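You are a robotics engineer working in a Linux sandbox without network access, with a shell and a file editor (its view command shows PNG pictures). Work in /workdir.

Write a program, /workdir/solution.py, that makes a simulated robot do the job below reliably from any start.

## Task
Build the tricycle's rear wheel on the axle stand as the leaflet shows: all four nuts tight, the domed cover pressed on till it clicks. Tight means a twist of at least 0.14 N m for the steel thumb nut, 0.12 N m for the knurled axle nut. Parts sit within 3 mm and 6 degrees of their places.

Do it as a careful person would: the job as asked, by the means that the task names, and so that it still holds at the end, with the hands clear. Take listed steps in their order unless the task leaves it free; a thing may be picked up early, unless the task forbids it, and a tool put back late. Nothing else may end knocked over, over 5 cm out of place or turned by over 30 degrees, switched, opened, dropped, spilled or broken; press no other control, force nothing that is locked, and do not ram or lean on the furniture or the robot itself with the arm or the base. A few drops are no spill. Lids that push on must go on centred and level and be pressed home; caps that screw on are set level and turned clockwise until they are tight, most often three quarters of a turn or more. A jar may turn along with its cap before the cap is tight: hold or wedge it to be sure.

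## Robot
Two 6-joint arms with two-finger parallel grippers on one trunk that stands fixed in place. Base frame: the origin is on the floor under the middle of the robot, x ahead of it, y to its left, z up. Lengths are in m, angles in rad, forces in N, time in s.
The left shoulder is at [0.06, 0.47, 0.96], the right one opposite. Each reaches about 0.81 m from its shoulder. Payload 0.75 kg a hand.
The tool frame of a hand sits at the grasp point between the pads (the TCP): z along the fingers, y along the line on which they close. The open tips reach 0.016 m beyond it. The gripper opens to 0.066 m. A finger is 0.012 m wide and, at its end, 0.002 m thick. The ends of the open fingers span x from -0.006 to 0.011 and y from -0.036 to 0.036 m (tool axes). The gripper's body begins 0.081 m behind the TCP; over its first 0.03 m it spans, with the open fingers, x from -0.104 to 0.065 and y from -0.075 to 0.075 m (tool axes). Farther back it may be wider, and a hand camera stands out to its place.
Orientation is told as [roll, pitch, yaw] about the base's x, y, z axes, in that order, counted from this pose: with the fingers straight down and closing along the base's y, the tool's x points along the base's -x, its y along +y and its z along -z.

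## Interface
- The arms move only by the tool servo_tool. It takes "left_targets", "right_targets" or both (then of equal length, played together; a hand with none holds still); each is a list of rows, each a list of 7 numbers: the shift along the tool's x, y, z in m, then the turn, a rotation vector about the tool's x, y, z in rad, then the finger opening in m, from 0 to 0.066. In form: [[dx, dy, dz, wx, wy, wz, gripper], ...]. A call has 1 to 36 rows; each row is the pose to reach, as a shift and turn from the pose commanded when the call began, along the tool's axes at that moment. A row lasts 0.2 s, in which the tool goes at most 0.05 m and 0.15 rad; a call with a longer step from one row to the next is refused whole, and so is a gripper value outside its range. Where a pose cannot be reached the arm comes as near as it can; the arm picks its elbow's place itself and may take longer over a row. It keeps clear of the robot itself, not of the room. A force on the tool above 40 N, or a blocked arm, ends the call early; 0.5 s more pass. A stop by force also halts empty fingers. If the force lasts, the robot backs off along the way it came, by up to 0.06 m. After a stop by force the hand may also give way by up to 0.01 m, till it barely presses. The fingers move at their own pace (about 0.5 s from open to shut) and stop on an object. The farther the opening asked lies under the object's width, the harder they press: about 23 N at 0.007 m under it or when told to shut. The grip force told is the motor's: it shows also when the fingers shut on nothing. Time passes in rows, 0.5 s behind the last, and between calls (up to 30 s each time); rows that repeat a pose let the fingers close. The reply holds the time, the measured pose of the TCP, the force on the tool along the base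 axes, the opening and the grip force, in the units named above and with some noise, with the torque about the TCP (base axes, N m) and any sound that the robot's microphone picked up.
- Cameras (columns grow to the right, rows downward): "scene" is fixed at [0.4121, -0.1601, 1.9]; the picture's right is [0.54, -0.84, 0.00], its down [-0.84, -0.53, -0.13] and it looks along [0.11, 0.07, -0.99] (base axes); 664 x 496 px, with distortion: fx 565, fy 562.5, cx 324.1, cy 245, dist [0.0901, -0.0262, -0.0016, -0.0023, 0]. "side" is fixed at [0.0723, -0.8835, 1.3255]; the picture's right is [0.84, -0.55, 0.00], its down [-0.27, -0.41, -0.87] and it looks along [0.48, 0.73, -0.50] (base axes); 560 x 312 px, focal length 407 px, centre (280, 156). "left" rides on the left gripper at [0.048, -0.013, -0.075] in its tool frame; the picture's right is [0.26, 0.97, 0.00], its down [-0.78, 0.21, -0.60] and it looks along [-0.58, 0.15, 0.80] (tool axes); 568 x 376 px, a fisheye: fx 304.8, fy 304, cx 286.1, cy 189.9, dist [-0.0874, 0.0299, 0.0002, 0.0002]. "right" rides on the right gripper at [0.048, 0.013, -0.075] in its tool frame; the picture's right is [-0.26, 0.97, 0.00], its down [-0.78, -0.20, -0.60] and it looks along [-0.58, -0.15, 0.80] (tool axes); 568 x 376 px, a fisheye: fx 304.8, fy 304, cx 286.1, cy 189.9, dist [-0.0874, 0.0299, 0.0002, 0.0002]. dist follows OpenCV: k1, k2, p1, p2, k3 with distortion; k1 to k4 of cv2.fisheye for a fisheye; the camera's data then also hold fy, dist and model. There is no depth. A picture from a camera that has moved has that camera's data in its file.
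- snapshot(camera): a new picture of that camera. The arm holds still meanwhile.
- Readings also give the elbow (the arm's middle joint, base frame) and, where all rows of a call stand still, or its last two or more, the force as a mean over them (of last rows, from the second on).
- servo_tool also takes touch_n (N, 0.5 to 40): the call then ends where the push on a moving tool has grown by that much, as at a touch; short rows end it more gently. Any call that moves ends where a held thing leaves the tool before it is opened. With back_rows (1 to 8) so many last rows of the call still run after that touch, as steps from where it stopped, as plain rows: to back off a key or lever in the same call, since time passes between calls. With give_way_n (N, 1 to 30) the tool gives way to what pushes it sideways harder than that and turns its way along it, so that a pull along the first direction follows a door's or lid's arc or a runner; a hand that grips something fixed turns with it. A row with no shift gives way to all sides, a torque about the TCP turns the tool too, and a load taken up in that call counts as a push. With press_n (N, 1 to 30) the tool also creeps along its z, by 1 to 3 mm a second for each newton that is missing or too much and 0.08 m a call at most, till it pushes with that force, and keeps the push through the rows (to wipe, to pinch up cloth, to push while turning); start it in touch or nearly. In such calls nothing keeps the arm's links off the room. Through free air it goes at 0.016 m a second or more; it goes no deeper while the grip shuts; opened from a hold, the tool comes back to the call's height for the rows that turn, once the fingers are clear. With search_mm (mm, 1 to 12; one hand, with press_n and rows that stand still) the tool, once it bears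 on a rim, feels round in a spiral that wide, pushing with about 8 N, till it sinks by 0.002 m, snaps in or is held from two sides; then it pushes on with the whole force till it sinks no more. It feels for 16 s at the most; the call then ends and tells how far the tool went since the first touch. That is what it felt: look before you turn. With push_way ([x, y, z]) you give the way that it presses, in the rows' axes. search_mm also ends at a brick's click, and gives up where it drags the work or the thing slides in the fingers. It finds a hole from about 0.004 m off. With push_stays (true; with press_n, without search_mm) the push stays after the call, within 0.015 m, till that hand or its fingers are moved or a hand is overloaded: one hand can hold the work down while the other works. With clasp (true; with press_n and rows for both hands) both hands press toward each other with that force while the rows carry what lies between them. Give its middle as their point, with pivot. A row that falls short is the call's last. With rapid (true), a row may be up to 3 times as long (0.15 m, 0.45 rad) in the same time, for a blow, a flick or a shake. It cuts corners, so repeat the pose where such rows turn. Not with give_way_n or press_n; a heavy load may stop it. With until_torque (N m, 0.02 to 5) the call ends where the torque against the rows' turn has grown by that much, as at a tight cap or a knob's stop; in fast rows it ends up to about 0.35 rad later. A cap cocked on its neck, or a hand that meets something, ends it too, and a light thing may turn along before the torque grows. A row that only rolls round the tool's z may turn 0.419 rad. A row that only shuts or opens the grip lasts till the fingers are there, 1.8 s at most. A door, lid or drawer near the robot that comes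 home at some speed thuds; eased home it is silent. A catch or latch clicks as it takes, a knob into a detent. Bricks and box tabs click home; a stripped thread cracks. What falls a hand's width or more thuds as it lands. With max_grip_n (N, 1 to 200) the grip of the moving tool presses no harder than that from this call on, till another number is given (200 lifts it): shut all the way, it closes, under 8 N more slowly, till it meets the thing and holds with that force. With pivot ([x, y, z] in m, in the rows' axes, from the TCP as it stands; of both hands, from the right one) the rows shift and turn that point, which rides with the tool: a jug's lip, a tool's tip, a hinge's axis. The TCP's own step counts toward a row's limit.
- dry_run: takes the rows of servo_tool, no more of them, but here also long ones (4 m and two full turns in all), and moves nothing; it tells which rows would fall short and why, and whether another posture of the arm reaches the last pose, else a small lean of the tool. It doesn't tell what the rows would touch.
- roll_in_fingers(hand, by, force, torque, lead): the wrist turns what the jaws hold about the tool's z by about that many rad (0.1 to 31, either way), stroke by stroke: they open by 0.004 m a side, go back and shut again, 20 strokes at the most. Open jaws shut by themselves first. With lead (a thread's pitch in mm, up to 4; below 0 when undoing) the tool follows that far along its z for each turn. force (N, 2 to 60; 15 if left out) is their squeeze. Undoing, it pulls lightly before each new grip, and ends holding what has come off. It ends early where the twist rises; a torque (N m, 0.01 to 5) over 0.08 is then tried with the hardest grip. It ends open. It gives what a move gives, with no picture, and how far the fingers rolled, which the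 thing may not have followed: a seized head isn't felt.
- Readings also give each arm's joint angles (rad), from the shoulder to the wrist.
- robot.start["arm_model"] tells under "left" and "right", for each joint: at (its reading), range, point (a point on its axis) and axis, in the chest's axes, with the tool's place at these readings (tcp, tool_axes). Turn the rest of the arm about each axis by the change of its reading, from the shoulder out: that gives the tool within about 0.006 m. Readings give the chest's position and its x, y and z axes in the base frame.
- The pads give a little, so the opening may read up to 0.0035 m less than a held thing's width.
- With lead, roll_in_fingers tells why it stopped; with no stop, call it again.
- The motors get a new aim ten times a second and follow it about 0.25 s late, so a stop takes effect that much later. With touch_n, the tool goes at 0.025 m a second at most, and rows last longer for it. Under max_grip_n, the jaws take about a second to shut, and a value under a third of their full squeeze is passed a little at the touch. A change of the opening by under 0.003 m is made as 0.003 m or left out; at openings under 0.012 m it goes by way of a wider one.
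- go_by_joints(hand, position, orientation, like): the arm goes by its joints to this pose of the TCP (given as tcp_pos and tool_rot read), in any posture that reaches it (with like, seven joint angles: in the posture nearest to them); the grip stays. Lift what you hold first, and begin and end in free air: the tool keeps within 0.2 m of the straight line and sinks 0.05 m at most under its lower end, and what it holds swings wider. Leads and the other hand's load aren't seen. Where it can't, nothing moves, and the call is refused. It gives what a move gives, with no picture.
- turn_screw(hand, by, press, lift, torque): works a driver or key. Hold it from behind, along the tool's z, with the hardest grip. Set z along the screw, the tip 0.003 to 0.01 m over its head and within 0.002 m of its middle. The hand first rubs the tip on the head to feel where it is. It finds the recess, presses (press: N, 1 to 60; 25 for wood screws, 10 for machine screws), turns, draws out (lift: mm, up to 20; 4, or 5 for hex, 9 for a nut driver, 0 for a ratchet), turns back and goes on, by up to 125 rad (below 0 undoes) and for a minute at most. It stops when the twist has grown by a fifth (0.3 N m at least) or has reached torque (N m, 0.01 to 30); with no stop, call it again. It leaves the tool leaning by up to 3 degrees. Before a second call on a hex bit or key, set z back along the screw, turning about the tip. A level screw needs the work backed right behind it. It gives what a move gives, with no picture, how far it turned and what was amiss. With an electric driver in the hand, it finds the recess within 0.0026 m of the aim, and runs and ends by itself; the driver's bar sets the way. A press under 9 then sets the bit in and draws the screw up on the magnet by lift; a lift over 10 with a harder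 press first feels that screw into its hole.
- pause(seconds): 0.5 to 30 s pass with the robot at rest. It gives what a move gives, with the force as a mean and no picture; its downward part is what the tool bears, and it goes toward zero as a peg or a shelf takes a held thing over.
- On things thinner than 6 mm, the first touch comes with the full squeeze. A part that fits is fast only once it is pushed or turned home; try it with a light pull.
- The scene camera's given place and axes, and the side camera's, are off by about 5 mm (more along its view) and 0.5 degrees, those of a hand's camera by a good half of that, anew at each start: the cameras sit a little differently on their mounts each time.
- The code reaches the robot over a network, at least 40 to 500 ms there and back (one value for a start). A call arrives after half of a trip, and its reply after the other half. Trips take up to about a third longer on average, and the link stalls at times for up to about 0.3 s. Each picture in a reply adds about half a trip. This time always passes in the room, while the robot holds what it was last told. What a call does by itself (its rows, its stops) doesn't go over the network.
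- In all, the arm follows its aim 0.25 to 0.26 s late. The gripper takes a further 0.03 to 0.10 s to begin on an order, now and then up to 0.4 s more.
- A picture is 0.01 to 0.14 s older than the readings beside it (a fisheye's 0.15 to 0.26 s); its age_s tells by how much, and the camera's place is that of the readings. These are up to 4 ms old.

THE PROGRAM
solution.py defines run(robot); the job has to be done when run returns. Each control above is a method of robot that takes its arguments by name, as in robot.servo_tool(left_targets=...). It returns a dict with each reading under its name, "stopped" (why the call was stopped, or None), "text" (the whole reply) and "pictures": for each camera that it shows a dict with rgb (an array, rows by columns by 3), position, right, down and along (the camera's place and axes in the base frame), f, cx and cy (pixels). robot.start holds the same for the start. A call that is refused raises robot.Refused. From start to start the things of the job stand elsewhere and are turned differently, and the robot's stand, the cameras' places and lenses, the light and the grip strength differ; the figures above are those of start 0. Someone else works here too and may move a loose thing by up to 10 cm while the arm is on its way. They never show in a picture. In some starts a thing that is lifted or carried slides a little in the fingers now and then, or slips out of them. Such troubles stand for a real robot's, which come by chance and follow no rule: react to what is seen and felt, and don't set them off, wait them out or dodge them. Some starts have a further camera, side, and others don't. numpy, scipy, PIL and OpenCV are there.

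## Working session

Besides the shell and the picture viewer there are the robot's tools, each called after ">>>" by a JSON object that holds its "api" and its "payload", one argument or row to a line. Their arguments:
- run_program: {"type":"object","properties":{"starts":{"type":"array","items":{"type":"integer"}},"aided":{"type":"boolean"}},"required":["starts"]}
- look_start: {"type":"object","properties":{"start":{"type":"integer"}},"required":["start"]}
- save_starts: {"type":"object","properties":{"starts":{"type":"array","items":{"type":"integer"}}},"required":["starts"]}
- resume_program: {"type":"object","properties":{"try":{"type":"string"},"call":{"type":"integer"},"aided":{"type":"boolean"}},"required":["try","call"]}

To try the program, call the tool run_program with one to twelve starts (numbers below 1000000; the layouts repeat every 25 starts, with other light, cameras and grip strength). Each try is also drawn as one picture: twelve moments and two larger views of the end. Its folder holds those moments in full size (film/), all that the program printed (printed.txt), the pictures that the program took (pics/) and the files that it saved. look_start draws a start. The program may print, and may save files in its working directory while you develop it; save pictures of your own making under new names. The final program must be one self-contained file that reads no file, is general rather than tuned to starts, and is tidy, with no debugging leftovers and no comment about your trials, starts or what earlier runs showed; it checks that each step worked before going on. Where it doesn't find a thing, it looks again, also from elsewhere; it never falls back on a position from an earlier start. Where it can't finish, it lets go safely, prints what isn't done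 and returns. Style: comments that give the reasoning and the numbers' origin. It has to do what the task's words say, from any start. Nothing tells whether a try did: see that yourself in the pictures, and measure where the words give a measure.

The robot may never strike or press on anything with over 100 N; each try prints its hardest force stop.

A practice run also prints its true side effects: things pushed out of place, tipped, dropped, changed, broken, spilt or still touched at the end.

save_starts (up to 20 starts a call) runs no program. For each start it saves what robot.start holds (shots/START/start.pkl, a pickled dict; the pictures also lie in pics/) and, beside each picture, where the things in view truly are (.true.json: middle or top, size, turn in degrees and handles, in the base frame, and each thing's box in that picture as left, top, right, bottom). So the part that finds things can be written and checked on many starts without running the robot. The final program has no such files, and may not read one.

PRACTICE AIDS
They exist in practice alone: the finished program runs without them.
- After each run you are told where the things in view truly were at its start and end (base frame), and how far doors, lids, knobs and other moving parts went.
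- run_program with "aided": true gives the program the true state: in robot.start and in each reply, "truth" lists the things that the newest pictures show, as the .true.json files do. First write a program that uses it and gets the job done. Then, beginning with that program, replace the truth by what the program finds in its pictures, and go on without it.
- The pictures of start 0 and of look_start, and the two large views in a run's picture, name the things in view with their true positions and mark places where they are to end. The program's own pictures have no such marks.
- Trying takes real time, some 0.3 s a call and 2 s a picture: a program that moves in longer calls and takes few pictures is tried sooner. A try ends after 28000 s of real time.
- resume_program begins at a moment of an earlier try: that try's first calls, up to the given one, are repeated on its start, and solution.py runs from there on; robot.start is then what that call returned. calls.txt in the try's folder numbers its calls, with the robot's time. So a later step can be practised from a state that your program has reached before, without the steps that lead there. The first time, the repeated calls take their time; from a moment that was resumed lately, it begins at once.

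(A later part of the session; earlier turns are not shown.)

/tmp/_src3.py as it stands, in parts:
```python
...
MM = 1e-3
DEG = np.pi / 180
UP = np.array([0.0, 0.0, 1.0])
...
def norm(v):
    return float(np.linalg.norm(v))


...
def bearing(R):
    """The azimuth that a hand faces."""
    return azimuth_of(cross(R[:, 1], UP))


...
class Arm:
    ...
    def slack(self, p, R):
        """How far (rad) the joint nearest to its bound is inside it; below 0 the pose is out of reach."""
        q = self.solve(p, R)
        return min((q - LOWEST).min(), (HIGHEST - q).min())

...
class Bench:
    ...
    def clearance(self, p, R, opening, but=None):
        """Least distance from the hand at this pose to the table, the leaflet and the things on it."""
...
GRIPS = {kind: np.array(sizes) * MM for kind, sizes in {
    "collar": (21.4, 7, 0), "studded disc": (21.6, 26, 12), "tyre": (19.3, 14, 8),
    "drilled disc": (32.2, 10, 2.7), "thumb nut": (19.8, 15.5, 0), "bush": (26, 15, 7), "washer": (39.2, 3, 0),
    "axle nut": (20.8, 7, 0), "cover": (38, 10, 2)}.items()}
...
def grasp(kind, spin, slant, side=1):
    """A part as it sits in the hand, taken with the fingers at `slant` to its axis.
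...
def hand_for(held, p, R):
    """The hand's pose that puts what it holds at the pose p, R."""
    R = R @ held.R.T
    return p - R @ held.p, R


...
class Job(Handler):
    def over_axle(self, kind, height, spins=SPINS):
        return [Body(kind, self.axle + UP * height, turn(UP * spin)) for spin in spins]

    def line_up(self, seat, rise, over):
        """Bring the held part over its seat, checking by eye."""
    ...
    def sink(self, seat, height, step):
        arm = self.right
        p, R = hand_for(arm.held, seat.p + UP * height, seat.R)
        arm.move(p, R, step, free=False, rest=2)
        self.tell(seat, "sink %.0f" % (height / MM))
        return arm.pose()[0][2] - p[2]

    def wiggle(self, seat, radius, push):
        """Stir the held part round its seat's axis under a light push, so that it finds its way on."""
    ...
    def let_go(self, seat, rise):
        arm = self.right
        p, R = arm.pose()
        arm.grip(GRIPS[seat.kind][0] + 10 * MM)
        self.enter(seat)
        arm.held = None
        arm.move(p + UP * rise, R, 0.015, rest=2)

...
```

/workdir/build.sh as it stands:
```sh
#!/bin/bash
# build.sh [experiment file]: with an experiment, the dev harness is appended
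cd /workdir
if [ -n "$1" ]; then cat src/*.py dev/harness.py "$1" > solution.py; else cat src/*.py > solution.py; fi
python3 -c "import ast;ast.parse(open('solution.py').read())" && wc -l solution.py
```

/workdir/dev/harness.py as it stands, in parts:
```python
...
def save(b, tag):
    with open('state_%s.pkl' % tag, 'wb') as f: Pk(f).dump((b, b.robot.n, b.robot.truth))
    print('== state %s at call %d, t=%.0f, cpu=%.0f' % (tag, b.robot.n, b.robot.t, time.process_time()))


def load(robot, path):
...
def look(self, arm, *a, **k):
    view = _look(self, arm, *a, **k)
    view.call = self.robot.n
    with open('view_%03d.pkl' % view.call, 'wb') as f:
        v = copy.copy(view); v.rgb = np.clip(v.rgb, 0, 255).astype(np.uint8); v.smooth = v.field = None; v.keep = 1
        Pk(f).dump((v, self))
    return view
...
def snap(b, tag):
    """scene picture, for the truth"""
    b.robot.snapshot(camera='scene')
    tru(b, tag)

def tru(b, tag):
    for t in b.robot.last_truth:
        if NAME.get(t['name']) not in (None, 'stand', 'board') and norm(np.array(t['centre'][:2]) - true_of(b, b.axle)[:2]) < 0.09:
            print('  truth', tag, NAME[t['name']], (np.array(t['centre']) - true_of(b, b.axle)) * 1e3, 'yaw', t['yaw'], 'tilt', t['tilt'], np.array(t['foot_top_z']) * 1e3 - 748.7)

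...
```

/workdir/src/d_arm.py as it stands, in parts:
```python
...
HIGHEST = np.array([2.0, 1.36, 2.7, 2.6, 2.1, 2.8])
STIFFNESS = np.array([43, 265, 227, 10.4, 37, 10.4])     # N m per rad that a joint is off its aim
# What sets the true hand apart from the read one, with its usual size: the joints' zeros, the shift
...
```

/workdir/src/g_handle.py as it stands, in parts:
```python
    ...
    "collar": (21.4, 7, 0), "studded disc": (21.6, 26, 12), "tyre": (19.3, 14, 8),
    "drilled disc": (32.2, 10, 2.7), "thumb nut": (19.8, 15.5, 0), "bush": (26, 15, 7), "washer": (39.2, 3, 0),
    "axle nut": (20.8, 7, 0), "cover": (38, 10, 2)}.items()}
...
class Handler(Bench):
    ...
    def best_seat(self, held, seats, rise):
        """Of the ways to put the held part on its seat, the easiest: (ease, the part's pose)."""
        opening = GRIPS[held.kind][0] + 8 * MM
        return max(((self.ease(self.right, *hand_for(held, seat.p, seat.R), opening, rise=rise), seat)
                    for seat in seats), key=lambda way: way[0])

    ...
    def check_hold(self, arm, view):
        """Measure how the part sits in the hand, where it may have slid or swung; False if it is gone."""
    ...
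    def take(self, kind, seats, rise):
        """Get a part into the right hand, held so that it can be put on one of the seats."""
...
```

```bash
cd /workdir; cat dev/harness.py; ls exp; for i in 9 10 11; do echo "--- e$i"; cat exp/e$i.py; done
```

```text
# ===================================================================== dev harness
import pickle, os, time, sys, traceback
np.set_printoptions(precision=1, suppress=True, linewidth=200)
NAME={'black axle collar':'collar','studded wheel disc':'studded disc','solid tyre':'tyre','drilled wheel disc':'drilled disc','nylon wheel bush':'bush','thick axle washer':'washer','steel thumb nut':'thumb nut','knurled axle nut':'axle nut','domed axle cover':'cover','axle stand':'stand','wheel board':'board'}


class Log:
    def __init__(s, robot):
        s.r, s.start, s.Refused, s.n, s.log, s.truth, s.t = robot, robot.start, robot.Refused, 0, [], {}, 0
        s.pic = 0
        s.take(robot.start)

    def take(s, rep):
        s.t = rep.get('t', s.t)
        s.last_truth = rep.get('truth') or []
        for t in s.last_truth:
            if t['name'] not in s.truth: s.truth[t['name']] = t

    def __getattr__(s, n):
        if n.startswith('__'): raise AttributeError(n)
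        def f(**kw):
            rep = getattr(s.r, n)(**kw)
            s.n += 1
            s.take(rep)
            s.log.append(dict(n=s.n, call=n, kw=kw, rep={k: v for k, v in rep.items() if k != 'pictures'}))
            if rep.get('stopped'): print('   [%d] stopped: %s' % (s.n, rep['stopped']))
            if 'sound' in rep.get('text', '').lower() or 'heard' in rep.get('text','').lower(): print('   [%d] %s' % (s.n, [l for l in rep['text'].split('\n') if 'sound' in l.lower() or 'heard' in l.lower()]))
            return rep
        return f


class Pk(pickle.Pickler):
    def persistent_id(s, o):
        if isinstance(o, Log): return ('robot',)
        if isinstance(o, View) and not getattr(o, 'keep', 0): return ('none',)
        if isinstance(o, Shape) and any(v is o for v in SHAPES.values()): return ('shape', [k for k, v in SHAPES.items() if v is o][0])
        if isinstance(o, type) and o.__name__ in ('Shape', 'Bench', 'Handler', 'Arm', 'Body', 'View', 'Job') : return ('class', o.__name__)
        return None


class Upk(pickle.Unpickler):
    def persistent_load(s, i):
        return None if i[0] == 'none' else s.robot if i[0] == 'robot' else SHAPES[i[1]] if i[0] == 'shape' else globals()[i[1]]


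def save(b, tag):
    with open('state_%s.pkl' % tag, 'wb') as f: Pk(f).dump((b, b.robot.n, b.robot.truth))
    print('== state %s at call %d, t=%.0f, cpu=%.0f' % (tag, b.robot.n, b.robot.t, time.process_time()))


def load(robot, path):
    u = Upk(open(path, 'rb')); u.robot = robot
    b, n, truth = u.load()
    if robot is not None: robot.n, robot.truth = n, truth
    if not hasattr(b, 'wheel'):
        old, b.built, b.wheel = b.built, [], Body('wheel', b.axle)
        for x in old:
            if x.kind == 'tyre': x.p[2] = b.axle[2] + 39.4 * MM
            b.enter(x)
    return b


def true_of(b, p):
    w = b.robot.truth['thick axle washer']['centre']
    S = np.array([w[0] + 0.15, w[1] - 0.23, 0.7487])
    yaw = wrap(azimuth_of(b.board.R[:, 0]), np.pi)
    return S + turn(-UP * yaw) @ (p - b.axle)


def compare(b, things):
    for t in things:
        k = NAME.get(t['name'])
        if k in (None, 'stand', 'board'): continue
        c = [x for x in b.loose if x.kind == k]
        x = min(c, key=lambda x: norm(true_of(b, x.middle) - t['centre']), default=None)
        if x is None or norm(true_of(b, x.middle) - t['centre']) > 0.03: print('   MISSING', k, t['centre'], t.get('tilt'))
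        else:
            e = (true_of(b, x.middle) - t['centre']) * 1e3
            tl = x.tilt / DEG
            if k in EITHER_WAY_UP: tl = min(tl, 180 - tl)
            if norm(e[:2]) > 2 or abs(e[2]) > 2.5 or abs(tl - (t.get('tilt') or 0)) > 4: print('   %s err %s tilt %.0f/%s m %.2f' % (k, e, tl, t.get('tilt'), x.match))
    if len(b.loose + b.built) != 11: print('   count', len(b.loose + b.built), [x.kind for x in b.loose])


def show(view, bodies, name, scale=2, crop=None, hiders=(), gain=1.0):
    im = np.clip(view.rgb[..., ::-1] * gain, 0, 255).astype(np.uint8)
    x0, y0, x1, y1 = [int(c) for c in crop] if crop is not None else (0, 0, view.width, view.height)
    x0 = max(x0, 0); y0 = max(y0, 0)
    im = cv2.resize(im[y0:y1, x0:x1], None, fx=scale, fy=scale, interpolation=cv2.INTER_CUBIC)
    for i, b in enumerate(bodies):
        l, uv, n, num = visible_edges(view, b, list(bodies) + list(hiders))
        for u in uv:
            c = ((u - (x0, y0) + 0.5) * scale - 0.5)
            cv2.circle(im, (int(c[0] * 16), int(c[1] * 16)), 12 if scale >= 2 else 8, [(255, 255, 0), (255, 0, 255), (0, 255, 0), (0, 255, 255)][i % 4], -1, cv2.LINE_AA, 4)
    if name: cv2.imwrite(name + '.jpg', im, [cv2.IMWRITE_JPEG_QUALITY, 92])
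    return im


_look = Bench.look
def look(self, arm, *a, **k):
    view = _look(self, arm, *a, **k)
    view.call = self.robot.n
    with open('view_%03d.pkl' % view.call, 'wb') as f:
        v = copy.copy(view); v.rgb = np.clip(v.rgb, 0, 255).astype(np.uint8); v.smooth = v.field = None; v.keep = 1
        Pk(f).dump((v, self))
    return view
Bench.look = look


class Tee:
    """everything goes to out.txt; only lines that start with ! are printed"""
    def __init__(s, out): s.out, s.f, s.buf = out, open('out.txt', 'w'), ''
    def write(s, t):
        s.f.write(t); s.f.flush(); s.buf += t
        while '\n' in s.buf:
            line, s.buf = s.buf.split('\n', 1)
            if line.startswith('!'): s.out.write(line + '\n')
    def flush(s): pass


def run(robot):
    pickle.dump(robot.start, open('start.pkl', 'wb'))
    robot = Log(robot)
    sys.stdout = Tee(sys.stdout)
    try:
        go(robot)
    except Exception:
        traceback.print_exc(file=sys.stdout); print('! crashed', traceback.format_exc().split('\n')[-2])
    finally:
        pickle.dump(robot.log, open('log.pkl', 'wb'))
        print('end: calls %d t=%.0f cpu=%.0f' % (robot.n, robot.t, time.process_time()))


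def begin(robot, cls):
    b = cls(robot)
    if not all([a.calibrate_mount(robot.start['pictures'][a.side]) for a in b.arms]): print('! mount failed')
    for a in b.arms: b.rest(a)
    pic = robot.snapshot(camera='scene')['pictures']['scene']
    T = robot.last_truth
    if not b.find_board(pic): print('! no board'); raise Trouble()
    b.survey()
    if T: compare(b, T)
    save(b, 'survey')
    return b



def snap(b, tag):
    """scene picture, for the truth"""
    b.robot.snapshot(camera='scene')
    tru(b, tag)

def tru(b, tag):
    for t in b.robot.last_truth:
        if NAME.get(t['name']) not in (None, 'stand', 'board') and norm(np.array(t['centre'][:2]) - true_of(b, b.axle)[:2]) < 0.09:
            print('  truth', tag, NAME[t['name']], (np.array(t['centre']) - true_of(b, b.axle)) * 1e3, 'yaw', t['yaw'], 'tilt', t['tilt'], np.array(t['foot_top_z']) * 1e3 - 748.7)

_check_hold = Handler.check_hold
def check_hold(b, arm, view, *a, **k):
    kind = arm.held.kind
    r = _check_hold(b, arm, view, *a, **k)
    if arm.held and getattr(b.robot, 'last_truth', None):
        h = b.held(arm)[0]; e = true_of(b, h.middle)
        for t in b.robot.last_truth:
            if NAME.get(t['name']) == kind and (kind != 'thumb nut' or norm(e - t['centre']) < 0.015):
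                print('    est-truth', (e - t['centre']) * 1e3, 'tilt %.1f/%s' % (h.tilt / DEG, t['tilt']))
    return r
Handler.check_hold = check_hold

def nut_truth(b, nut, tag=''):
    for t in b.robot.last_truth:
        if NAME.get(t['name']) == nut.kind and norm((true_of(b, nut.middle) - t['centre'])[:2]) < 0.015:
            print('    nut', tag, (np.array(t['centre']) - true_of(b, nut.middle)) * 1e3, 'yaw', t['yaw'], 'tilt', t['tilt'], np.array(t['foot_top_z']) * 1e3 - 748.7,
                  'wheel', [u['yaw'] for u in b.robot.last_truth if NAME.get(u['name']) == 'drilled disc'])
            return t
e1.py
e10.py
e11.py
e2.py
e3.py
e4.py
e5.py
e6.py
e7.py
e8.py
e9.py
--- e9

def go(robot):
    b = load(robot, '/workdir/runs/022_start0/state_tn_run.pkl')
    arm = b.right
    nut = b.nut
    slant = 30 * DEG; first, last = 78 * DEG, -12 * DEG
    def rep(tag):
        r = arm.reply; p, R = arm.pose(); a = bearing(R)
        F = turn(UP * 33 * DEG)
        d = (p - b.around(nut, a, slant)[0]) @ F / MM
        print(' [%d] %s az %.0f' % (robot.n, tag, a / DEG), d, 'F', np.array(r['right_ft_force']) @ F, 'T', np.array(r['right_torque']) @ F * 100, 'w %.1f' % (arm.width / MM))
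        return d
    for k in range(14):
        save(b, 'k%d' % k)
        b.swing_round(nut, slant, first, last, free=False); d = rep('turned')
        robot.snapshot(camera='right'); t = nut_truth(b, b.seat)
        if t: nut.p[2] = b.axle[2] + t['foot_top_z'][1] - 0.020 - 0.7487 - 1 * MM
        if norm(d) > 8: break
        arm.grip(30 * MM)
        b.swing_round(nut, slant, last, first)
        arm.grip(0)
    for i in range(3):
        arm.read(robot.pause(seconds=1)); rep('pause'); print(arm.reply['text'][:600]) if i == 0 else 0
    snap(b, 'end')
    save(b, 'tn_run')
--- e10

def go(robot):
    b = load(robot, '/workdir/runs/023_start0/state_tn_run.pkl')
    arm = b.right
    nut = b.nut
    slant = 30 * DEG; first, last = 78 * DEG, -12 * DEG
    F = turn(UP * 33 * DEG)
    def rep(tag):
        r = arm.reply; p, R = arm.pose(); a = bearing(R)
        d = (p - b.around(nut, a, slant)[0]) @ F / MM
        robot.snapshot(camera='right')
        T = robot.last_truth
        n = [t['yaw'] for t in T if NAME.get(t['name']) == 'thumb nut' and t['centre'][2] > 0.79]; w = [t['yaw'] for t in T if NAME.get(t['name']) == 'drilled disc']
        print(' [%d] %s az %.1f' % (robot.n, tag, a / DEG), d, 'F', np.array(r.get('right_mean force', r['right_ft_force'])) @ F, 'T', np.array(r['right_torque']) @ F * 100, 'w %.1f' % (arm.width / MM), 'nut', n, 'wheel', w, 'aim-q', (arm.aim - arm.q) * 1e3)
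    q0 = arm.aim.copy()
    for d in range(10, 101, 10):
        p, R, J = arm.chain(arm.q)
        f = -F[:, 1] * d * 0.1
        arm.send([q0 + J[:3].T @ f / STIFFNESS] * 4); rep('push %.0f N' % (d * 0.1))
    arm.send([q0] * 4); rep('relax')
    snap(b, 'end')
--- e11

def go(robot):
    b = load(robot, '/workdir/runs/023_start0/state_tn_run.pkl')
    arm = b.right
    nut = b.nut
    slant = 30 * DEG
    F = turn(UP * 33 * DEG)
    def rep(tag):
        r = arm.reply; p, R = arm.pose(); a = bearing(R)
        d = (p - b.around(nut, a, slant)[0]) @ F / MM
        robot.snapshot(camera='right')
        T = robot.last_truth
        n = [t['yaw'] for t in T if NAME.get(t['name']) == 'thumb nut' and t['centre'][2] > 0.79]; w = [t['yaw'] for t in T if NAME.get(t['name']) == 'drilled disc']
        print(' [%d] %s az %.1f' % (robot.n, tag, a / DEG), d, 'F', np.array(r.get('right_mean force', r['right_ft_force'])) @ F, 'T', np.array(r['right_torque']) @ F * 100, 'w %.1f' % (arm.width / MM), 'nut', n, 'wheel', w, 'aim-q', (arm.aim - arm.q) * 1e3)
    near = azimuth_of(arm.shoulder - b.axle)
    def at(theta): return Body('thumb nut', np.r_[(b.axle + STUD_CIRCLE * heading(near + theta))[:2], nut.p[2]])
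    def theta():
        p, R = arm.pose(); return wrap(azimuth_of(p + R @ PINCH - b.axle) - near)
    for ut in (0.15, 0.2, None):
        th = theta(); az = bearing(arm.pose()[1]); print('theta', th / DEG)
        nut.p = at(th).p
        arm.move(*b.around(nut, az, slant), free=False); rep('relaxed')
        arm.grip(30 * MM)
        n = 12
        arm.follow([arm.solve(*b.around(at(th + (0.25 - th) * s), az + (65 * DEG - az) * s, slant)) for s in eased(n)])
        nut.p = at(0.15).p
        arm.move(*b.around(nut, 65 * DEG, slant)); rep('caged back')
        arm.grip(0); rep('gripped')
        b.swing_round(nut, slant, 65 * DEG, 0 * DEG, free=False, **({'until_torque': ut} if ut else {})); rep('turned')
    th = theta(); az = bearing(arm.pose()[1]); nut.p = at(th).p
    arm.move(*b.around(nut, az, slant), free=False); rep('relaxed')
    arm.grip(26 * MM)
    arm.follow([arm.solve(*b.around(at(th + (-62 * DEG - th) * s), az + (10 * DEG - az) * s, slant + 10 * DEG * s)) for s in eased(12)])
    nut.p = at(-62 * DEG).p; rep('pushed round')
    b.wheel.R = turn(UP * (near - 60 * DEG))
    b.enter(Body('thumb nut', at(-60 * DEG).p + UP * 1 * MM))
    arm.move(arm.pose()[0] + UP * 0.05, arm.pose()[1], rest=2)
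    v = b.look(arm); print(v.placed, v.match, wrap(azimuth_of(b.wheel.R[:, 0]) - near) / DEG)
    snap(b, 'end')
    save(b, 'tn1')
    for kind, H, entry in (('bush', 57.7, 92.8), ('washer', 75.7, 92.8)):
        seats = b.over_axle(kind, H * MM); rise = (entry - H) * MM
        b.take(kind, seats, rise + 14 * MM)
        ease, seat = b.best_seat(arm.held, seats, rise + 14 * MM)
        print('ease', ease); assert ease > 0
        b.line_up(seat, rise, rise + 14 * MM)
        for h in [rise - 9 * MM] + [x * MM for x in (14, 4, -3) if x * MM < rise - 12 * MM]:
            lag = b.sink(seat, h, 0.004)
            if lag > 5 * MM:
                lag = b.wiggle(seat, 1.5 * MM, 6 * MM)
        b.check_hold(arm, b.look(arm)); tru(b, 'held')
        b.let_go(seat, 0.05)
        b.look(arm)
        snap(b, 'end')
        save(b, kind)
```

```bash
cd /workdir; ls pics tmp runs/025_start0 | head -120; head -60 runs/025_start0/out.txt; cat start0/pics/000_scene.json | head -30
```

```text
pics:

runs/025_start0:
calls.txt
film
film.png
log.pkl
out.txt
pics
printed.txt
solution.py
start.pkl
state_tn1.pkl
view_399.pkl
view_403.pkl
view_405.pkl
view_413.pkl
view_415.pkl
view_423.pkl
view_425.pkl
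view_433.pkl
view_435.pkl
view_442.pkl
view_444.pkl
view_452.pkl
view_454.pkl
view_461.pkl
view_463.pkl
view_471.pkl
view_473.pkl
view_479.pkl
view_481.pkl
view_489.pkl
view_491.pkl
view_496.pkl
view_498.pkl
view_506.pkl
view_508.pkl
view_515.pkl
view_517.pkl
view_525.pkl
view_527.pkl
view_533.pkl
view_535.pkl
view_543.pkl
view_545.pkl

tmp:
b1.py
b2.py
b3.py
b4.py
c2.py
c3.py
cal1.py
crops.py
f1.py
f2.py
f3.py
f4.py
fr.pkl
fr.py
fr2.py
g1.py
hv.py
j1.py
j2.py
k1.py
k2.py
kdata.pkl
l2.py
lay.py
leaf.png
m1.png
m2.png
mont.py
o1
o2
p.png
p2.png
r1.py
rows.pkl
s1.py
s2.py
s3.py
state.pkl
state2.pkl
t1.py
t2.py
t3.py
v1.py
v2.py
v3.py
v4.py
v5.py
v6.py
v7.py
vw.py
z.py
theta -13.84934159502086
 [364] relaxed az -10.3 [0.6 0.  0.1] F [ 9.7  0.8 -0.6] T [ -5.2  14.1 -10. ] w 18.7 nut [-87.0] wheel [-12.0] aim-q [  4.1 -31.1   6.2 -13.3  -2.8   5. ]
 [368] caged back az 64.7 [ 0.1 -0.   0.3] F [-4.8  0.6  0.8] T [1.6 6.1 8. ] w 29.8 nut [-72.0] wheel [2.0] aim-q [  2.    0.6  -5.  -15.7  -5.5   1.5]
 [370] gripped az 65.0 [-0.7  2.7 -0.2] F [-8.4  0.2  3.5] T [  1.8 -11.9   0. ] w 18.7 nut [-69.0] wheel [6.0] aim-q [ -1.9  -0.4  -3.7 -14.6 -11.1   0.1]
   [371] stopped: stopped in row 5 (right hand): the torque grew by the amount asked; the commanded pose is now the measured one
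 [372] turned az 41.9 [ 0.4 19.2 -0.3] F [-2.5 -0.2  0.8] T [-7.1 -7.3 -9. ] w 18.7 nut [-91.0] wheel [-15.0] aim-q [0. 0. 0. 0. 0. 0.]
theta -16.315502853359362
 [374] relaxed az 42.3 [-0.9  0.1 -0.1] F [-5.9  0.7 -1.9] T [13.  -0.1  7. ] w 18.7 nut [-91.0] wheel [-15.0] aim-q [ -0.    2.1  -6.2 -11.7  -6.2  10.7]
 [378] caged back az 65.3 [-0.6 -3.1 -1.1] F [-1.   0.9  1.2] T [4.7 1.7 6. ] w 29.5 nut [-65.0] wheel [12.0] aim-q [ 5.4  6.8  4.5 -5.1 -7.4 12.4]
 [380] gripped az 65.2 [-0.9 -2.8 -1.4] F [-2.4 -0.   2.1] T [-2.1 -7.   5. ] w 18.7 nut [-64.0] wheel [12.0] aim-q [ 4.8  6.2  5.3 -3.5 -9.5  9.2]
 [382] turned az 2.3 [ 1.1 24.2  1.1] F [-2.   3.3 -0.5] T [13.7 10.2 22. ] w 18.7 nut [-100.0] wheel [-21.0] aim-q [-30.5   7.6  -3.7 -18.4   1.3  13.1]
theta -22.64147243757057
 [384] relaxed az 2.4 [-0.9  0.4  1. ] F [-12.9   2.5   2.2] T [  6. -11.   7.] w 18.7 nut [-99.0] wheel [-20.0] aim-q [-29.4  10.4  -7.9 -10.8  -7.8  -4.1]
 [388] caged back az 64.8 [ 0.7 -0.4  0. ] F [ 9.4 -1.9 -1.1] T [2.1 7.  7. ] w 29.8 nut [-71.0] wheel [8.0] aim-q [  4.2 -17.7   7.6  -1.   -8.    2.7]
 [390] gripped az 64.9 [0.2 1.  0.3] F [ 6.3 -1.2 -0.4] T [1.9 1.1 3. ] w 18.7 nut [-70.0] wheel [9.0] aim-q [  2.7 -16.    5.1  -3.1  -8.9   4.6]
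 [392] turned az 2.5 [ 2.4 21.   1. ] F [-3.9  2.8 -0.7] T [ 8.1 -4.1 27. ] w 18.7 nut [-100.0] wheel [-18.0] aim-q [-24.4  10.8  -4.1 -22.4   8.   21.1]
 [394] relaxed az 3.0 [ 1.  -0.2  0.8] F [-9.5 -0.9  2.2] T [ 7.6 -8.5 -7. ] w 18.7 nut [-99.0] wheel [-18.0] aim-q [  3.3   7.1   3.5  -7.5 -11.1   5.2]
 [397] pushed round az 9.9 [-0.  -3.8  0.8] F [ 0.5 -0.8  2.2] T [-2.9  6.6 -3. ] w 25.9 nut [-131.0] wheel [-50.0] aim-q [ 10.7   8.3  14.9 -10.1 -11.3  14.8]
True 0.7182093298124408 -52.74670644124215
  truth end studded disc [ 1.   1.  52.3] yaw 71.0 tilt 0 [36.3 68.3]
  truth end tyre [ 1.   0.  50.3] yaw 44.0 tilt 0 [39.3 61.3]
  truth end drilled disc [ 1.   0.  58.3] yaw -50.0 tilt 0 [50.3 66.3]
  truth end thumb nut [-40.   15.   63.3] yaw -132.0 tilt 0 [53.3 73.3]
== state tn1 at call 400, t=723, cpu=1
relay bush left merit 1.78 slant 30
pick bush moved [ 0.1 -0.1 -0.1] match 0.71 tilt 0.1
  at [-0.4 -0.2 -0.8] [-0.2  0.   0.1]
  width 25.0 of 26.0 22.9 [ 0.2  0.5 -0.5]
  hold: match 0.70/0.63 n 141 shift [0.6 0.2 0.2] turn [ 0.3  1.3 -0.2] width 25.0
    est-truth [-1.4 -1.2 -0.3] tilt 1.2/0
  hold: match 0.75/0.68 n 138 shift [ 0.2  0.1 -0.3] turn [ 0.5 -1.  -0.3] width 25.0
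    est-truth [-0.4 -0.9 -0.6] tilt 0.3/1
  down [1.1 0.2 3.3]
relay bush right merit 2.25 slant 30
pick bush moved [ 0.5  0.4 -0.7] match 0.70 tilt 0.0
  at [-0.7  1.5 -1.2] [-0.  -0.1  0.2]
  width 24.2 of 26.0 22.8 [-0.7  0.5  0.1]
  hold: match 0.67/0.64 n 126 shift [ 0.9 -0.7  0.3] turn [-0.2 -0.   0.1] width 24.2
    est-truth [-0.1  0.6 -1.7] tilt 0.0/0
  hold: match 0.55/0.52 n 129 shift [-0.3 -0.1  0.2] turn [ 0.1  0.3 -0.1] width 24.2
    est-truth [-0.1 -1.6 -1.4] tilt 1.1/1
  down [-1.7  1.9 -0.6]
relay bush right merit 2.56 slant 30
pick bush moved [0.1 0.2 0.2] match 0.73 tilt 0.2
  at [-1.5  1.2 -2. ] [ 0.5 -0.4 -0.5]
  width 24.2 of 26.0 23.2 [-0.7 -0.7 -0.3]
  hold: match 0.63/0.58 n 130 shift [ 0.2 -0.6 -0.5] turn [ 0.8 -1.7 -0.5] width 24.0
    est-truth [ 0.  -1.6 -0.9] tilt 1.4/1
  hold: match 0.57/0.51 n 128 shift [ 0.   0.2 -0. ] turn [-1.4 -0.4  0.8] width 24.0
    est-truth [ 0.2 -1.5 -1. ] tilt 0.4/2
  down [-1.1  1.  -0.1]
relay bush right merit 2.59 slant 30
pick bush moved [0.2 0.1 0. ] match 0.73 tilt 0.1
  at [ 0.1 -0.2  0.8] [ 0.1  0.1 -0.3]
  width 25.0 of 26.0 23.2 [1.1 0.2 0.8]
  hold: match 0.62/0.58 n 131 shift [ 1.5 -0.5  0.7] turn [ 0.3 -0.2 -0.2] width 25.0
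    est-truth [-0.6 -0.7 -0.9] tilt 0.4/0
  hold: match 0.68/0.64 n 131 shift [ 0.5 -0.1 -0.4] turn [-0.1 -0.4  0.1] width 25.0
    est-truth [ 0.8 -0.6 -0.8] tilt 0.8/1
  down [ 0.6 -0.9 -0.3]
{"position": [0.4121, -0.1601, 1.9], "right": [0.5361, -0.8442, 0.0], "down": [-0.8371, -0.5316, -0.1291], "along": [0.109, 0.0692, -0.9916], "f": 565.0, "cx": 324.1, "cy": 245.0, "fy": 562.5, "dist": [0.0901, -0.0262, -0.0016, -0.0023, 0], "model": "radial", "age_s": 0.118}
```

View /workdir/start0/pics/000_scene.png

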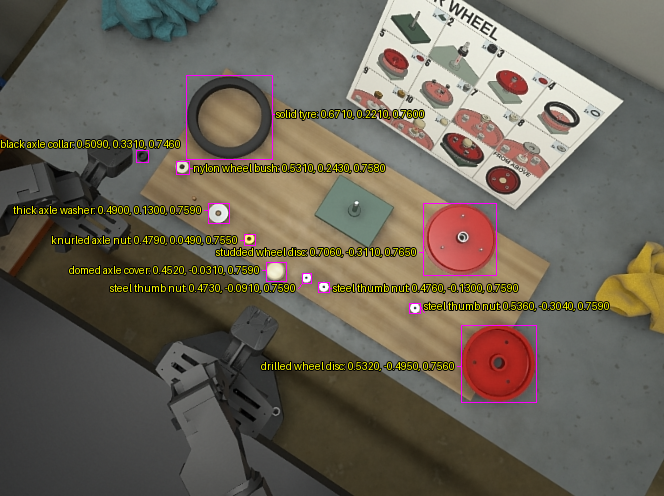

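```bash
cd /workdir; cat dev/lib3.py dev/replay.py; cat tmp/vw.py tmp/hv.py; cat last.sh
```

```text
import sys,glob,json,pickle,os,time
sys.path.insert(0,'/workdir/dev')
from plot import *
_src='\n'.join(open(f).read() for f in sorted(glob.glob('/workdir/src/*.py'))+['/workdir/dev/harness.py'])
open('/tmp/_src3.py','w').write(_src)
exec(compile(_src,'/tmp/_src3.py','exec'),globals())
Bench.look=_look
def load_view(f):
    u=Upk(open(f,'rb')); u.robot=None; v,b=u.load()
    v.rgb=v.rgb.astype(np.float32); v.smooth=cv2.GaussianBlur(v.rgb,(0,0),0.6); return v,b
def views_of(run): return sorted(glob.glob(run+'/view_*.pkl'))
def load_pic(f):
    d=json.load(open(f[:-4]+'.json')); d['rgb']=cv2.imread(f)[...,::-1].copy(); return d
def pics(run,cam=None):
    return sorted(glob.glob(run+'/pics/*_%s.png'%(cam or '*')),key=lambda f:int(os.path.basename(f).split('_')[0]))
def start_truth(s):
    d={}
    for f in glob.glob(f'/workdir/shots/{s%25}/pics/*.true.json'):
        for t in json.load(open(f))['things']: d[(t['name'],tuple(t['centre']))]=t
    return list(d.values())
def label(im,text):
    cv2.putText(im,text,(3,14),0,0.5,(0,0,0),3); cv2.putText(im,text,(3,14),0,0.5,(0,255,255),1); return im
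from lib3 import *
class Replay:
    """feeds the recorded pictures of a run to the present perception code"""
    def __init__(s,run):
        s.run=run; s.log=pickle.load(open(run+'/log.pkl','rb')); s.start=pickle.load(open(run+'/start.pkl','rb')); s.truth={}; s.n=0
        s.files=[f for f in pics(run) if not os.path.basename(f).startswith('000')]
        for t in start_truth(int(run.split('start')[-1])): s.truth[t['name']]=t
    def shots(s):
        last=s.start; k=0
        for e in s.log:
            if e['call']=='snapshot':
                yield e['kw']['camera'],last,load_pic(s.files[k]); k+=1
            else: last=e['rep']
    def snapshot(s,camera): return {'pictures':{camera:s.pic}}
def replay(run,spot=True,n=99):
    r=Replay(run); b=Bench(r); views=[]
    for a in b.arms: a.calibrate_mount(r.start['pictures'][a.side])
    for cam,rep,pic in r.shots():
        if len(views)>=n: break
        if cam=='scene':
            if b.stand is None and not b.find_board(pic): print(run,'NO BOARD'); return b,[]
        elif cam in('left','right'):
            a=getattr(b,cam); a.read(rep); r.pic=pic; v=b.look(a); views.append(v)
            v.arm=a
    for v in views*spot:
        b.place(v.arm,v)
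        if v.placed: b.spot_big(v); b.spot_small(v)
    return b,views
import sys; sys.path.insert(0,'dev')
from lib3 import *
# vw.py run first last [cols scale height]
run=sys.argv[1]; a,z=int(sys.argv[2]),int(sys.argv[3]); cols=int(sys.argv[4]) if len(sys.argv)>4 else 3
sc=float(sys.argv[5]) if len(sys.argv)>5 else 1; crop=[int(x) for x in sys.argv[6].split(',')] if len(sys.argv)>6 else (0,0,568,280)
ims=[]
for f in views_of(run):
    n=int(f[-7:-4] if f[-8]=='_' else f[-8:-4])
    if not a<=n<=z: continue
    v,b=load_view(f)
    ims.append(label(show(v,[b.board]+b.things(),None,sc,crop,gain=1.15),'%d m%.2f n%d %s'%(n,v.match,v.seen,v.placed)))
cv2.imwrite('tmp/p.png',grid(ims,cols))
import sys; sys.path.insert(0,'dev')
from lib3 import *
# hv.py run first last [cols] [gain] [half]: zoom on the fingertips, raw and with overlay
run=sys.argv[1]; a,z=int(sys.argv[2]),int(sys.argv[3]); cols=int(sys.argv[4]) if len(sys.argv)>4 else 4
gain=float(sys.argv[5]) if len(sys.argv)>5 else 1.2; h=int(sys.argv[6]) if len(sys.argv)>6 else 65
ims=[]
for f in views_of(run):
    n=int(os.path.basename(f)[5:-4])
    if not a<=n<=z: continue
    v,b=load_view(f)
    arm=min(b.arms,key=lambda a:norm(a.pose()[0]-v.p)); p,R=arm.hand_in(v)
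    u=v.project(p+R@PINCH); crop=(u[0]-h,u[1]-h*0.8,u[0]+h,u[1]+h*1.2); sc=390/(2*h)
    ims.append(label(show(v,[],None,sc,crop,gain=gain),'%d m%.2f n%d %s'%(n,v.match,v.seen,v.placed)))
    ims.append(show(v,[b.board]+b.things(),None,sc,crop,gain=gain))
cv2.imwrite('tmp/p.png',grid(ims,cols))
#!/bin/bash
cd /workdir; ls -d runs/* | tail -1
```

View /workdir/tmp/leaf.png

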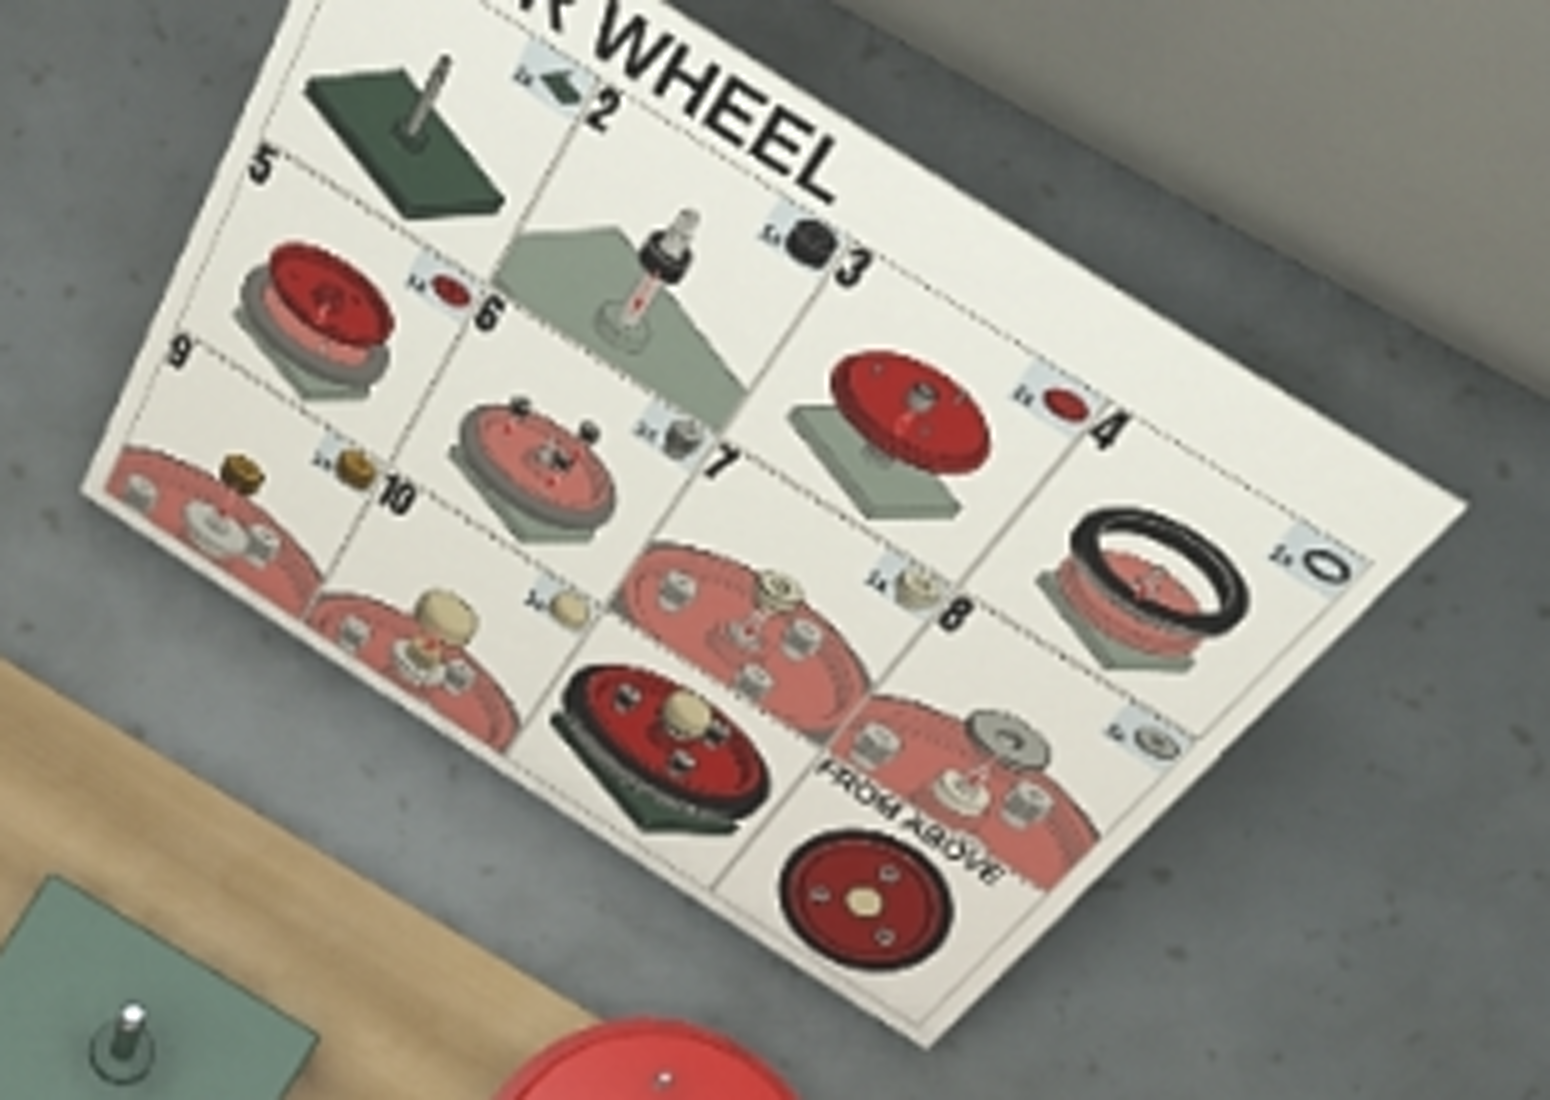

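```bash
cd /workdir; cat > tmp/d1.py <<'EOF'
import sys; sys.path.insert(0,'dev')
from lib3 import *
b=load(None,'runs/025_start0/state_tn1.pkl')
arm=b.right
print(b.axle, norm((b.axle-arm.shoulder)[:2]), b.wheel.shape.tubes/MM)
for kind,H in (('bush',57.7),('washer',76.3),('axle nut',81.3),('cover',81.3)):
  for slant in np.arange(10,56,5):
    held=grasp(kind,0,slant*DEG)
    best=[]
    for seat in b.over_axle(kind,H*MM):
        p,R=hand_for(held,seat.p,seat.R)
        s=min(arm.slack(p,R),arm.slack(p+UP*(107-H)*MM,R))
        if s>0: best.append((round(bearing(R)/DEG),round(s,2),round(b.clearance(p,R,GRIPS[kind][0]+8*MM)/MM,1)))
    print(kind,slant,best)
EOF
python3 tmp/d1.py | sed 's/np.float64//g' | cut -c1-260
```

```text
[ 0.6 -0.1  0.8] 0.6834684586890312 [[  0.1  -0.    4.9  10.7  24.9  35.7]
 [  0.1  -0.    5.   73.1  36.3  37.6]
 [  0.1  -0.    5.   65.6  36.3  48.3]
 [  0.1  -0.    7.   10.8  48.3  67.7]
 [ 44.2  -0.    0.    1.7  48.3  64.1]
 [-22.   38.2   0.    1.7  48.3  64.1]
 [-22.  -38.2   0.    1.7  48.3  64.1]
 [  0.1  -0.   67.   77.   40.3  60.2]
 [  0.1  -0.   67.   84.   46.4  53.4]
 [  0.1  -0.1  63.1  73.2  62.2  63.7]
 [  0.1  -0.1  63.1  65.6  50.2  62.2]
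 [  0.1  -0.1  11.3  65.6  50.2  52.9]
 [  0.1  -0.1  11.3  16.1  50.2  65.9]
 [ 44.    0.3   2.3   9.9  64.2  71.2]
 [ 44.    0.3   2.3   9.3  62.4  73.2]
 [ 44.    0.3   2.3   7.   53.2  62.4]]
bush 10 []
bush 15 []
bush 20 []
bush 25 []
bush 30 [(20, (0.0), (0.9)), (30, (0.06), (0.9)), (40, (0.05), (0.9))]
bush 35 [(10, (0.11), (0.8)), (20, (0.15), (0.8)), (30, (0.17), (0.9)), (40, (0.16), (0.9)), (50, (0.13), (0.9)), (60, (0.07), (0.9))]
bush 40 [(0, (0.09), (0.7)), (10, (0.16), (0.8)), (20, (0.21), (0.8)), (30, (0.22), (0.8)), (40, (0.22), (0.9)), (50, (0.19), (0.9)), (60, (0.14), (0.9)), (70, (0.04), (0.9))]
bush 45 [(0, (0.13), (0.7)), (10, (0.2), (0.8)), (20, (0.14), (0.8)), (30, (0.06), (0.8)), (40, (0.09), (0.8)), (50, (0.2), (0.9)), (60, (0.18), (0.9)), (70, (0.09), (0.9)), (-10, (0.02), (0.7))]
bush 50 [(0, (0.15), (0.8)), (10, (0.2), (0.8)), (20, (0.03), (0.8)), (50, (0.1), (0.9)), (60, (0.2), (0.9)), (70, (0.12), (0.9)), (-10, (0.05), (0.7))]
bush 55 [(0, (0.16), (0.8)), (10, (0.16), (0.8)), (50, (0.04), (0.9)), (60, (0.21), (0.9)), (70, (0.13), (0.9)), (-10, (0.06), (0.8))]
washer 10 []
washer 15 []
washer 20 []
washer 25 []
washer 30 [(20, (0.03), (13.6)), (30, (0.09), (13.6)), (40, (0.07), (12.9))]
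washer 35 [(10, (0.12), (13.5)), (20, (0.17), (13.5)), (30, (0.18), (13.6)), (40, (0.18), (12.7)), (50, (0.15), (10.7)), (60, (0.09), (10.1))]
washer 40 [(0, (0.11), (13.5)), (10, (0.18), (13.5)), (20, (0.22), (13.5)), (30, (0.24), (13.5)), (40, (0.24), (12.6)), (50, (0.21), (10.4)), (60, (0.15), (9.7)), (70, (0.06), (9.5))]
washer 45 [(0, (0.15), (13.5)), (10, (0.22), (13.5)), (20, (0.16), (13.5)), (30, (0.09), (13.5)), (40, (0.11), (12.1)), (50, (0.22), (10.1)), (60, (0.19), (9.4)), (70, (0.11), (9.5)), (-10, (0.03), (13.5))]
washer 50 [(0, (0.17), (13.5)), (10, (0.22), (13.5)), (20, (0.04), (13.5)), (50, (0.11), (9.8)), (60, (0.22), (9.0)), (70, (0.14), (9.5)), (-10, (0.07), (13.5))]
washer 55 [(0, (0.19), (13.6)), (10, (0.17), (13.6)), (50, (0.05), (9.5)), (60, (0.23), (8.6)), (70, (0.15), (9.2)), (80, (0.02), (9.8)), (-10, (0.08), (13.6))]
axle nut 10 []
axle nut 15 []
axle nut 20 []
axle nut 25 []
axle nut 30 [(20, (0.03), (9.8)), (30, (0.09), (9.8)), (40, (0.07), (9.8))]
axle nut 35 [(10, (0.13), (9.7)), (20, (0.17), (9.7)), (30, (0.19), (9.7)), (40, (0.19), (9.7)), (50, (0.16), (9.7)), (60, (0.09), (9.7))]
axle nut 40 [(0, (0.11), (9.7)), (10, (0.19), (9.7)), (20, (0.23), (9.7)), (30, (0.25), (9.7)), (40, (0.24), (9.7)), (50, (0.22), (9.7)), (60, (0.16), (9.7)), (70, (0.06), (9.7))]
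axle nut 45 [(0, (0.16), (9.7)), (10, (0.23), (9.7)), (20, (0.17), (9.7)), (30, (0.1), (9.7)), (40, (0.12), (9.7)), (50, (0.23), (9.7)), (60, (0.2), (9.7)), (70, (0.12), (9.7)), (-10, (0.04), (9.7))]
axle nut 50 [(0, (0.18), (9.7)), (10, (0.22), (9.7)), (20, (0.05), (9.7)), (50, (0.12), (9.7)), (60, (0.23), (9.7)), (70, (0.14), (9.7)), (80, (0.0), (9.7)), (-10, (0.07), (9.7))]
axle nut 55 [(0, (0.2), (9.7)), (10, (0.17), (9.7)), (50, (0.05), (9.7)), (60, (0.24), (9.7)), (70, (0.16), (9.7)), (80, (0.02), (9.7)), (-10, (0.09), (9.7))]
cover 10 []
cover 15 []
cover 20 []
cover 25 []
cover 30 [(20, (0.02), (18.5)), (30, (0.08), (18.5)), (40, (0.06), (18.5))]
cover 35 [(10, (0.13), (18.5)), (20, (0.17), (18.5)), (30, (0.19), (18.5)), (40, (0.19), (18.4)), (50, (0.16), (16.3)), (60, (0.1), (14.7))]
cover 40 [(0, (0.12), (18.5)), (10, (0.19), (18.5)), (20, (0.23), (18.5)), (30, (0.25), (18.5)), (40, (0.25), (18.1)), (50, (0.22), (16.6)), (60, (0.16), (14.9)), (70, (0.07), (14.3))]
cover 45 [(0, (0.16), (18.5)), (10, (0.23), (18.5)), (20, (0.18), (18.5)), (30, (0.1), (18.5)), (40, (0.12), (17.8)), (50, (0.23), (16.3)), (60, (0.21), (15.0)), (70, (0.12), (14.3)), (-10, (0.04), (18.5))]
cover 50 [(0, (0.19), (18.5)), (10, (0.22), (18.5)), (20, (0.05), (18.5)), (50, (0.12), (15.9)), (60, (0.23), (15.2)), (70, (0.15), (14.3)), (80, (0.0), (14.6)), (-10, (0.08), (18.5))]
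cover 55 [(0, (0.2), (18.5)), (10, (0.17), (18.5)), (50, (0.05), (15.6)), (60, (0.24), (15.0)), (70, (0.16), (14.4)), (80, (0.03), (14.5)), (-10, (0.09), (18.5))]
```

```bash
cd /workdir; sed -i 's/"bush": (26, 15, 7)/"bush": (26, 15, 10)/' src/g_handle.py; sed -i 's/np.array(\[43, 265/np.array([72, 265/' src/d_arm.py
cat > exp/e12.py <<'EOF'

def go(robot):
    b = load(robot, '/workdir/runs/025_start0/state_tn1.pkl')
    arm = b.right
    for kind, H, entry in (('bush', 58.3, 92.8), ('washer', 76.3, 92.8), ('axle nut', 81.3, 92.8)):
        seats = b.over_axle(kind, H * MM); rise = (entry - H) * MM
        b.take(kind, seats, rise + 14 * MM)
        ease, seat = b.best_seat(arm.held, seats, rise + 14 * MM)
        print('ease', ease, bearing(hand_for(arm.held, seat.p, seat.R)[1]) / DEG); assert ease > 0
        b.line_up(seat, rise, rise + 14 * MM)
        for h in [rise - 5 * MM] + [x * MM for x in (22, 14, 6, 0, -6) if x * MM < rise - 8 * MM]:
            lag = b.sink(seat, h, 0.004)
            b.check_hold(arm, b.look(arm)); tru(b, 'held')
            if lag > 5 * MM and h > 0:
                lag = b.wiggle(seat, 1.5 * MM, 6 * MM)
            if lag > 5 * MM and kind == 'axle nut': break
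        b.seat = seat
        if kind == 'axle nut':
            save(b, 'an_on'); break
        b.let_go(seat, 0.05)
        b.look(arm)
        snap(b, 'end')
        save(b, kind)
EOF
./build.sh exp/e12.py
```

```text
1727 solution.py
```

>>> {"api": "resume_program", "payload": {
  "try": "025_start0",
  "call": 400,
  "aided": true
}}

```text
start 0: the program ran to its end; ended at 1109 s after 247 calls; force stops 0; side effects: none; picture: runs/026_start0/film.png
truly, at the start (base frame, m): black axle collar middle [0.509, 0.331, 0.746], turned 153.0 degrees; studded wheel disc middle [0.706, -0.311, 0.765], turned 179.0 degrees; solid tyre middle [0.671, 0.221, 0.76], turned -178.0 degrees; drilled wheel disc middle [0.532, -0.495, 0.756], turned -87.0 degrees; nylon wheel bush middle [0.531, 0.243, 0.758], turned -22.0 degrees; thick axle washer middle [0.49, 0.13, 0.759], turned -90.0 degrees; steel thumb nut middle [0.476, -0.13, 0.759], turned -173.0 degrees; steel thumb nut middle [0.473, -0.091, 0.759], turned -1.0 degrees; steel thumb nut middle [0.536, -0.304, 0.759], turned 66.0 degrees; knurled axle nut middle [0.479, 0.049, 0.755], turned 79.0 degrees; domed axle cover middle [0.452, -0.031, 0.759], turned 21.0 degrees
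truly, at the end (base frame, m): studded wheel disc middle [0.641, -0.099, 0.801], turned 71.0 degrees; solid tyre middle [0.641, -0.1, 0.799], turned 44.0 degrees; drilled wheel disc middle [0.641, -0.1, 0.807], turned -50.0 degrees; nylon wheel bush middle [0.642, -0.099, 0.816], turned -17.0 degrees; thick axle washer middle [0.642, -0.099, 0.827], turned -45.0 degrees; steel thumb nut middle [0.477, -0.129, 0.759], turned -173.0 degrees; steel thumb nut middle [0.6, -0.085, 0.812], turned -131.0 degrees; steel thumb nut middle [0.537, -0.303, 0.759], turned 66.0 degrees; knurled axle nut middle [0.68, -0.459, 0.755], turned 21.0 degrees; domed axle cover middle [0.453, -0.03, 0.759], turned 21.0 degrees; yellow duster middle [0.818, -0.674, 0.76], its own corners [[0.876, -0.642, 0.741], [0.915, -0.72, 0.741], [0.822, -0.648, 0.787], [0.76, -0.6, 0.741]], 21% lying open; axle stand middle [0.642, -0.1, 0.795], turned -90.0 degrees; wheel board middle [0.601, -0.099, 0.752], turned -90.0 degrees; wheel leaflet middle [0.926, -0.171, 0.873], turned -93.0 degrees
! crashed <run_path>.Trouble: the axle nut could not be picked up
```

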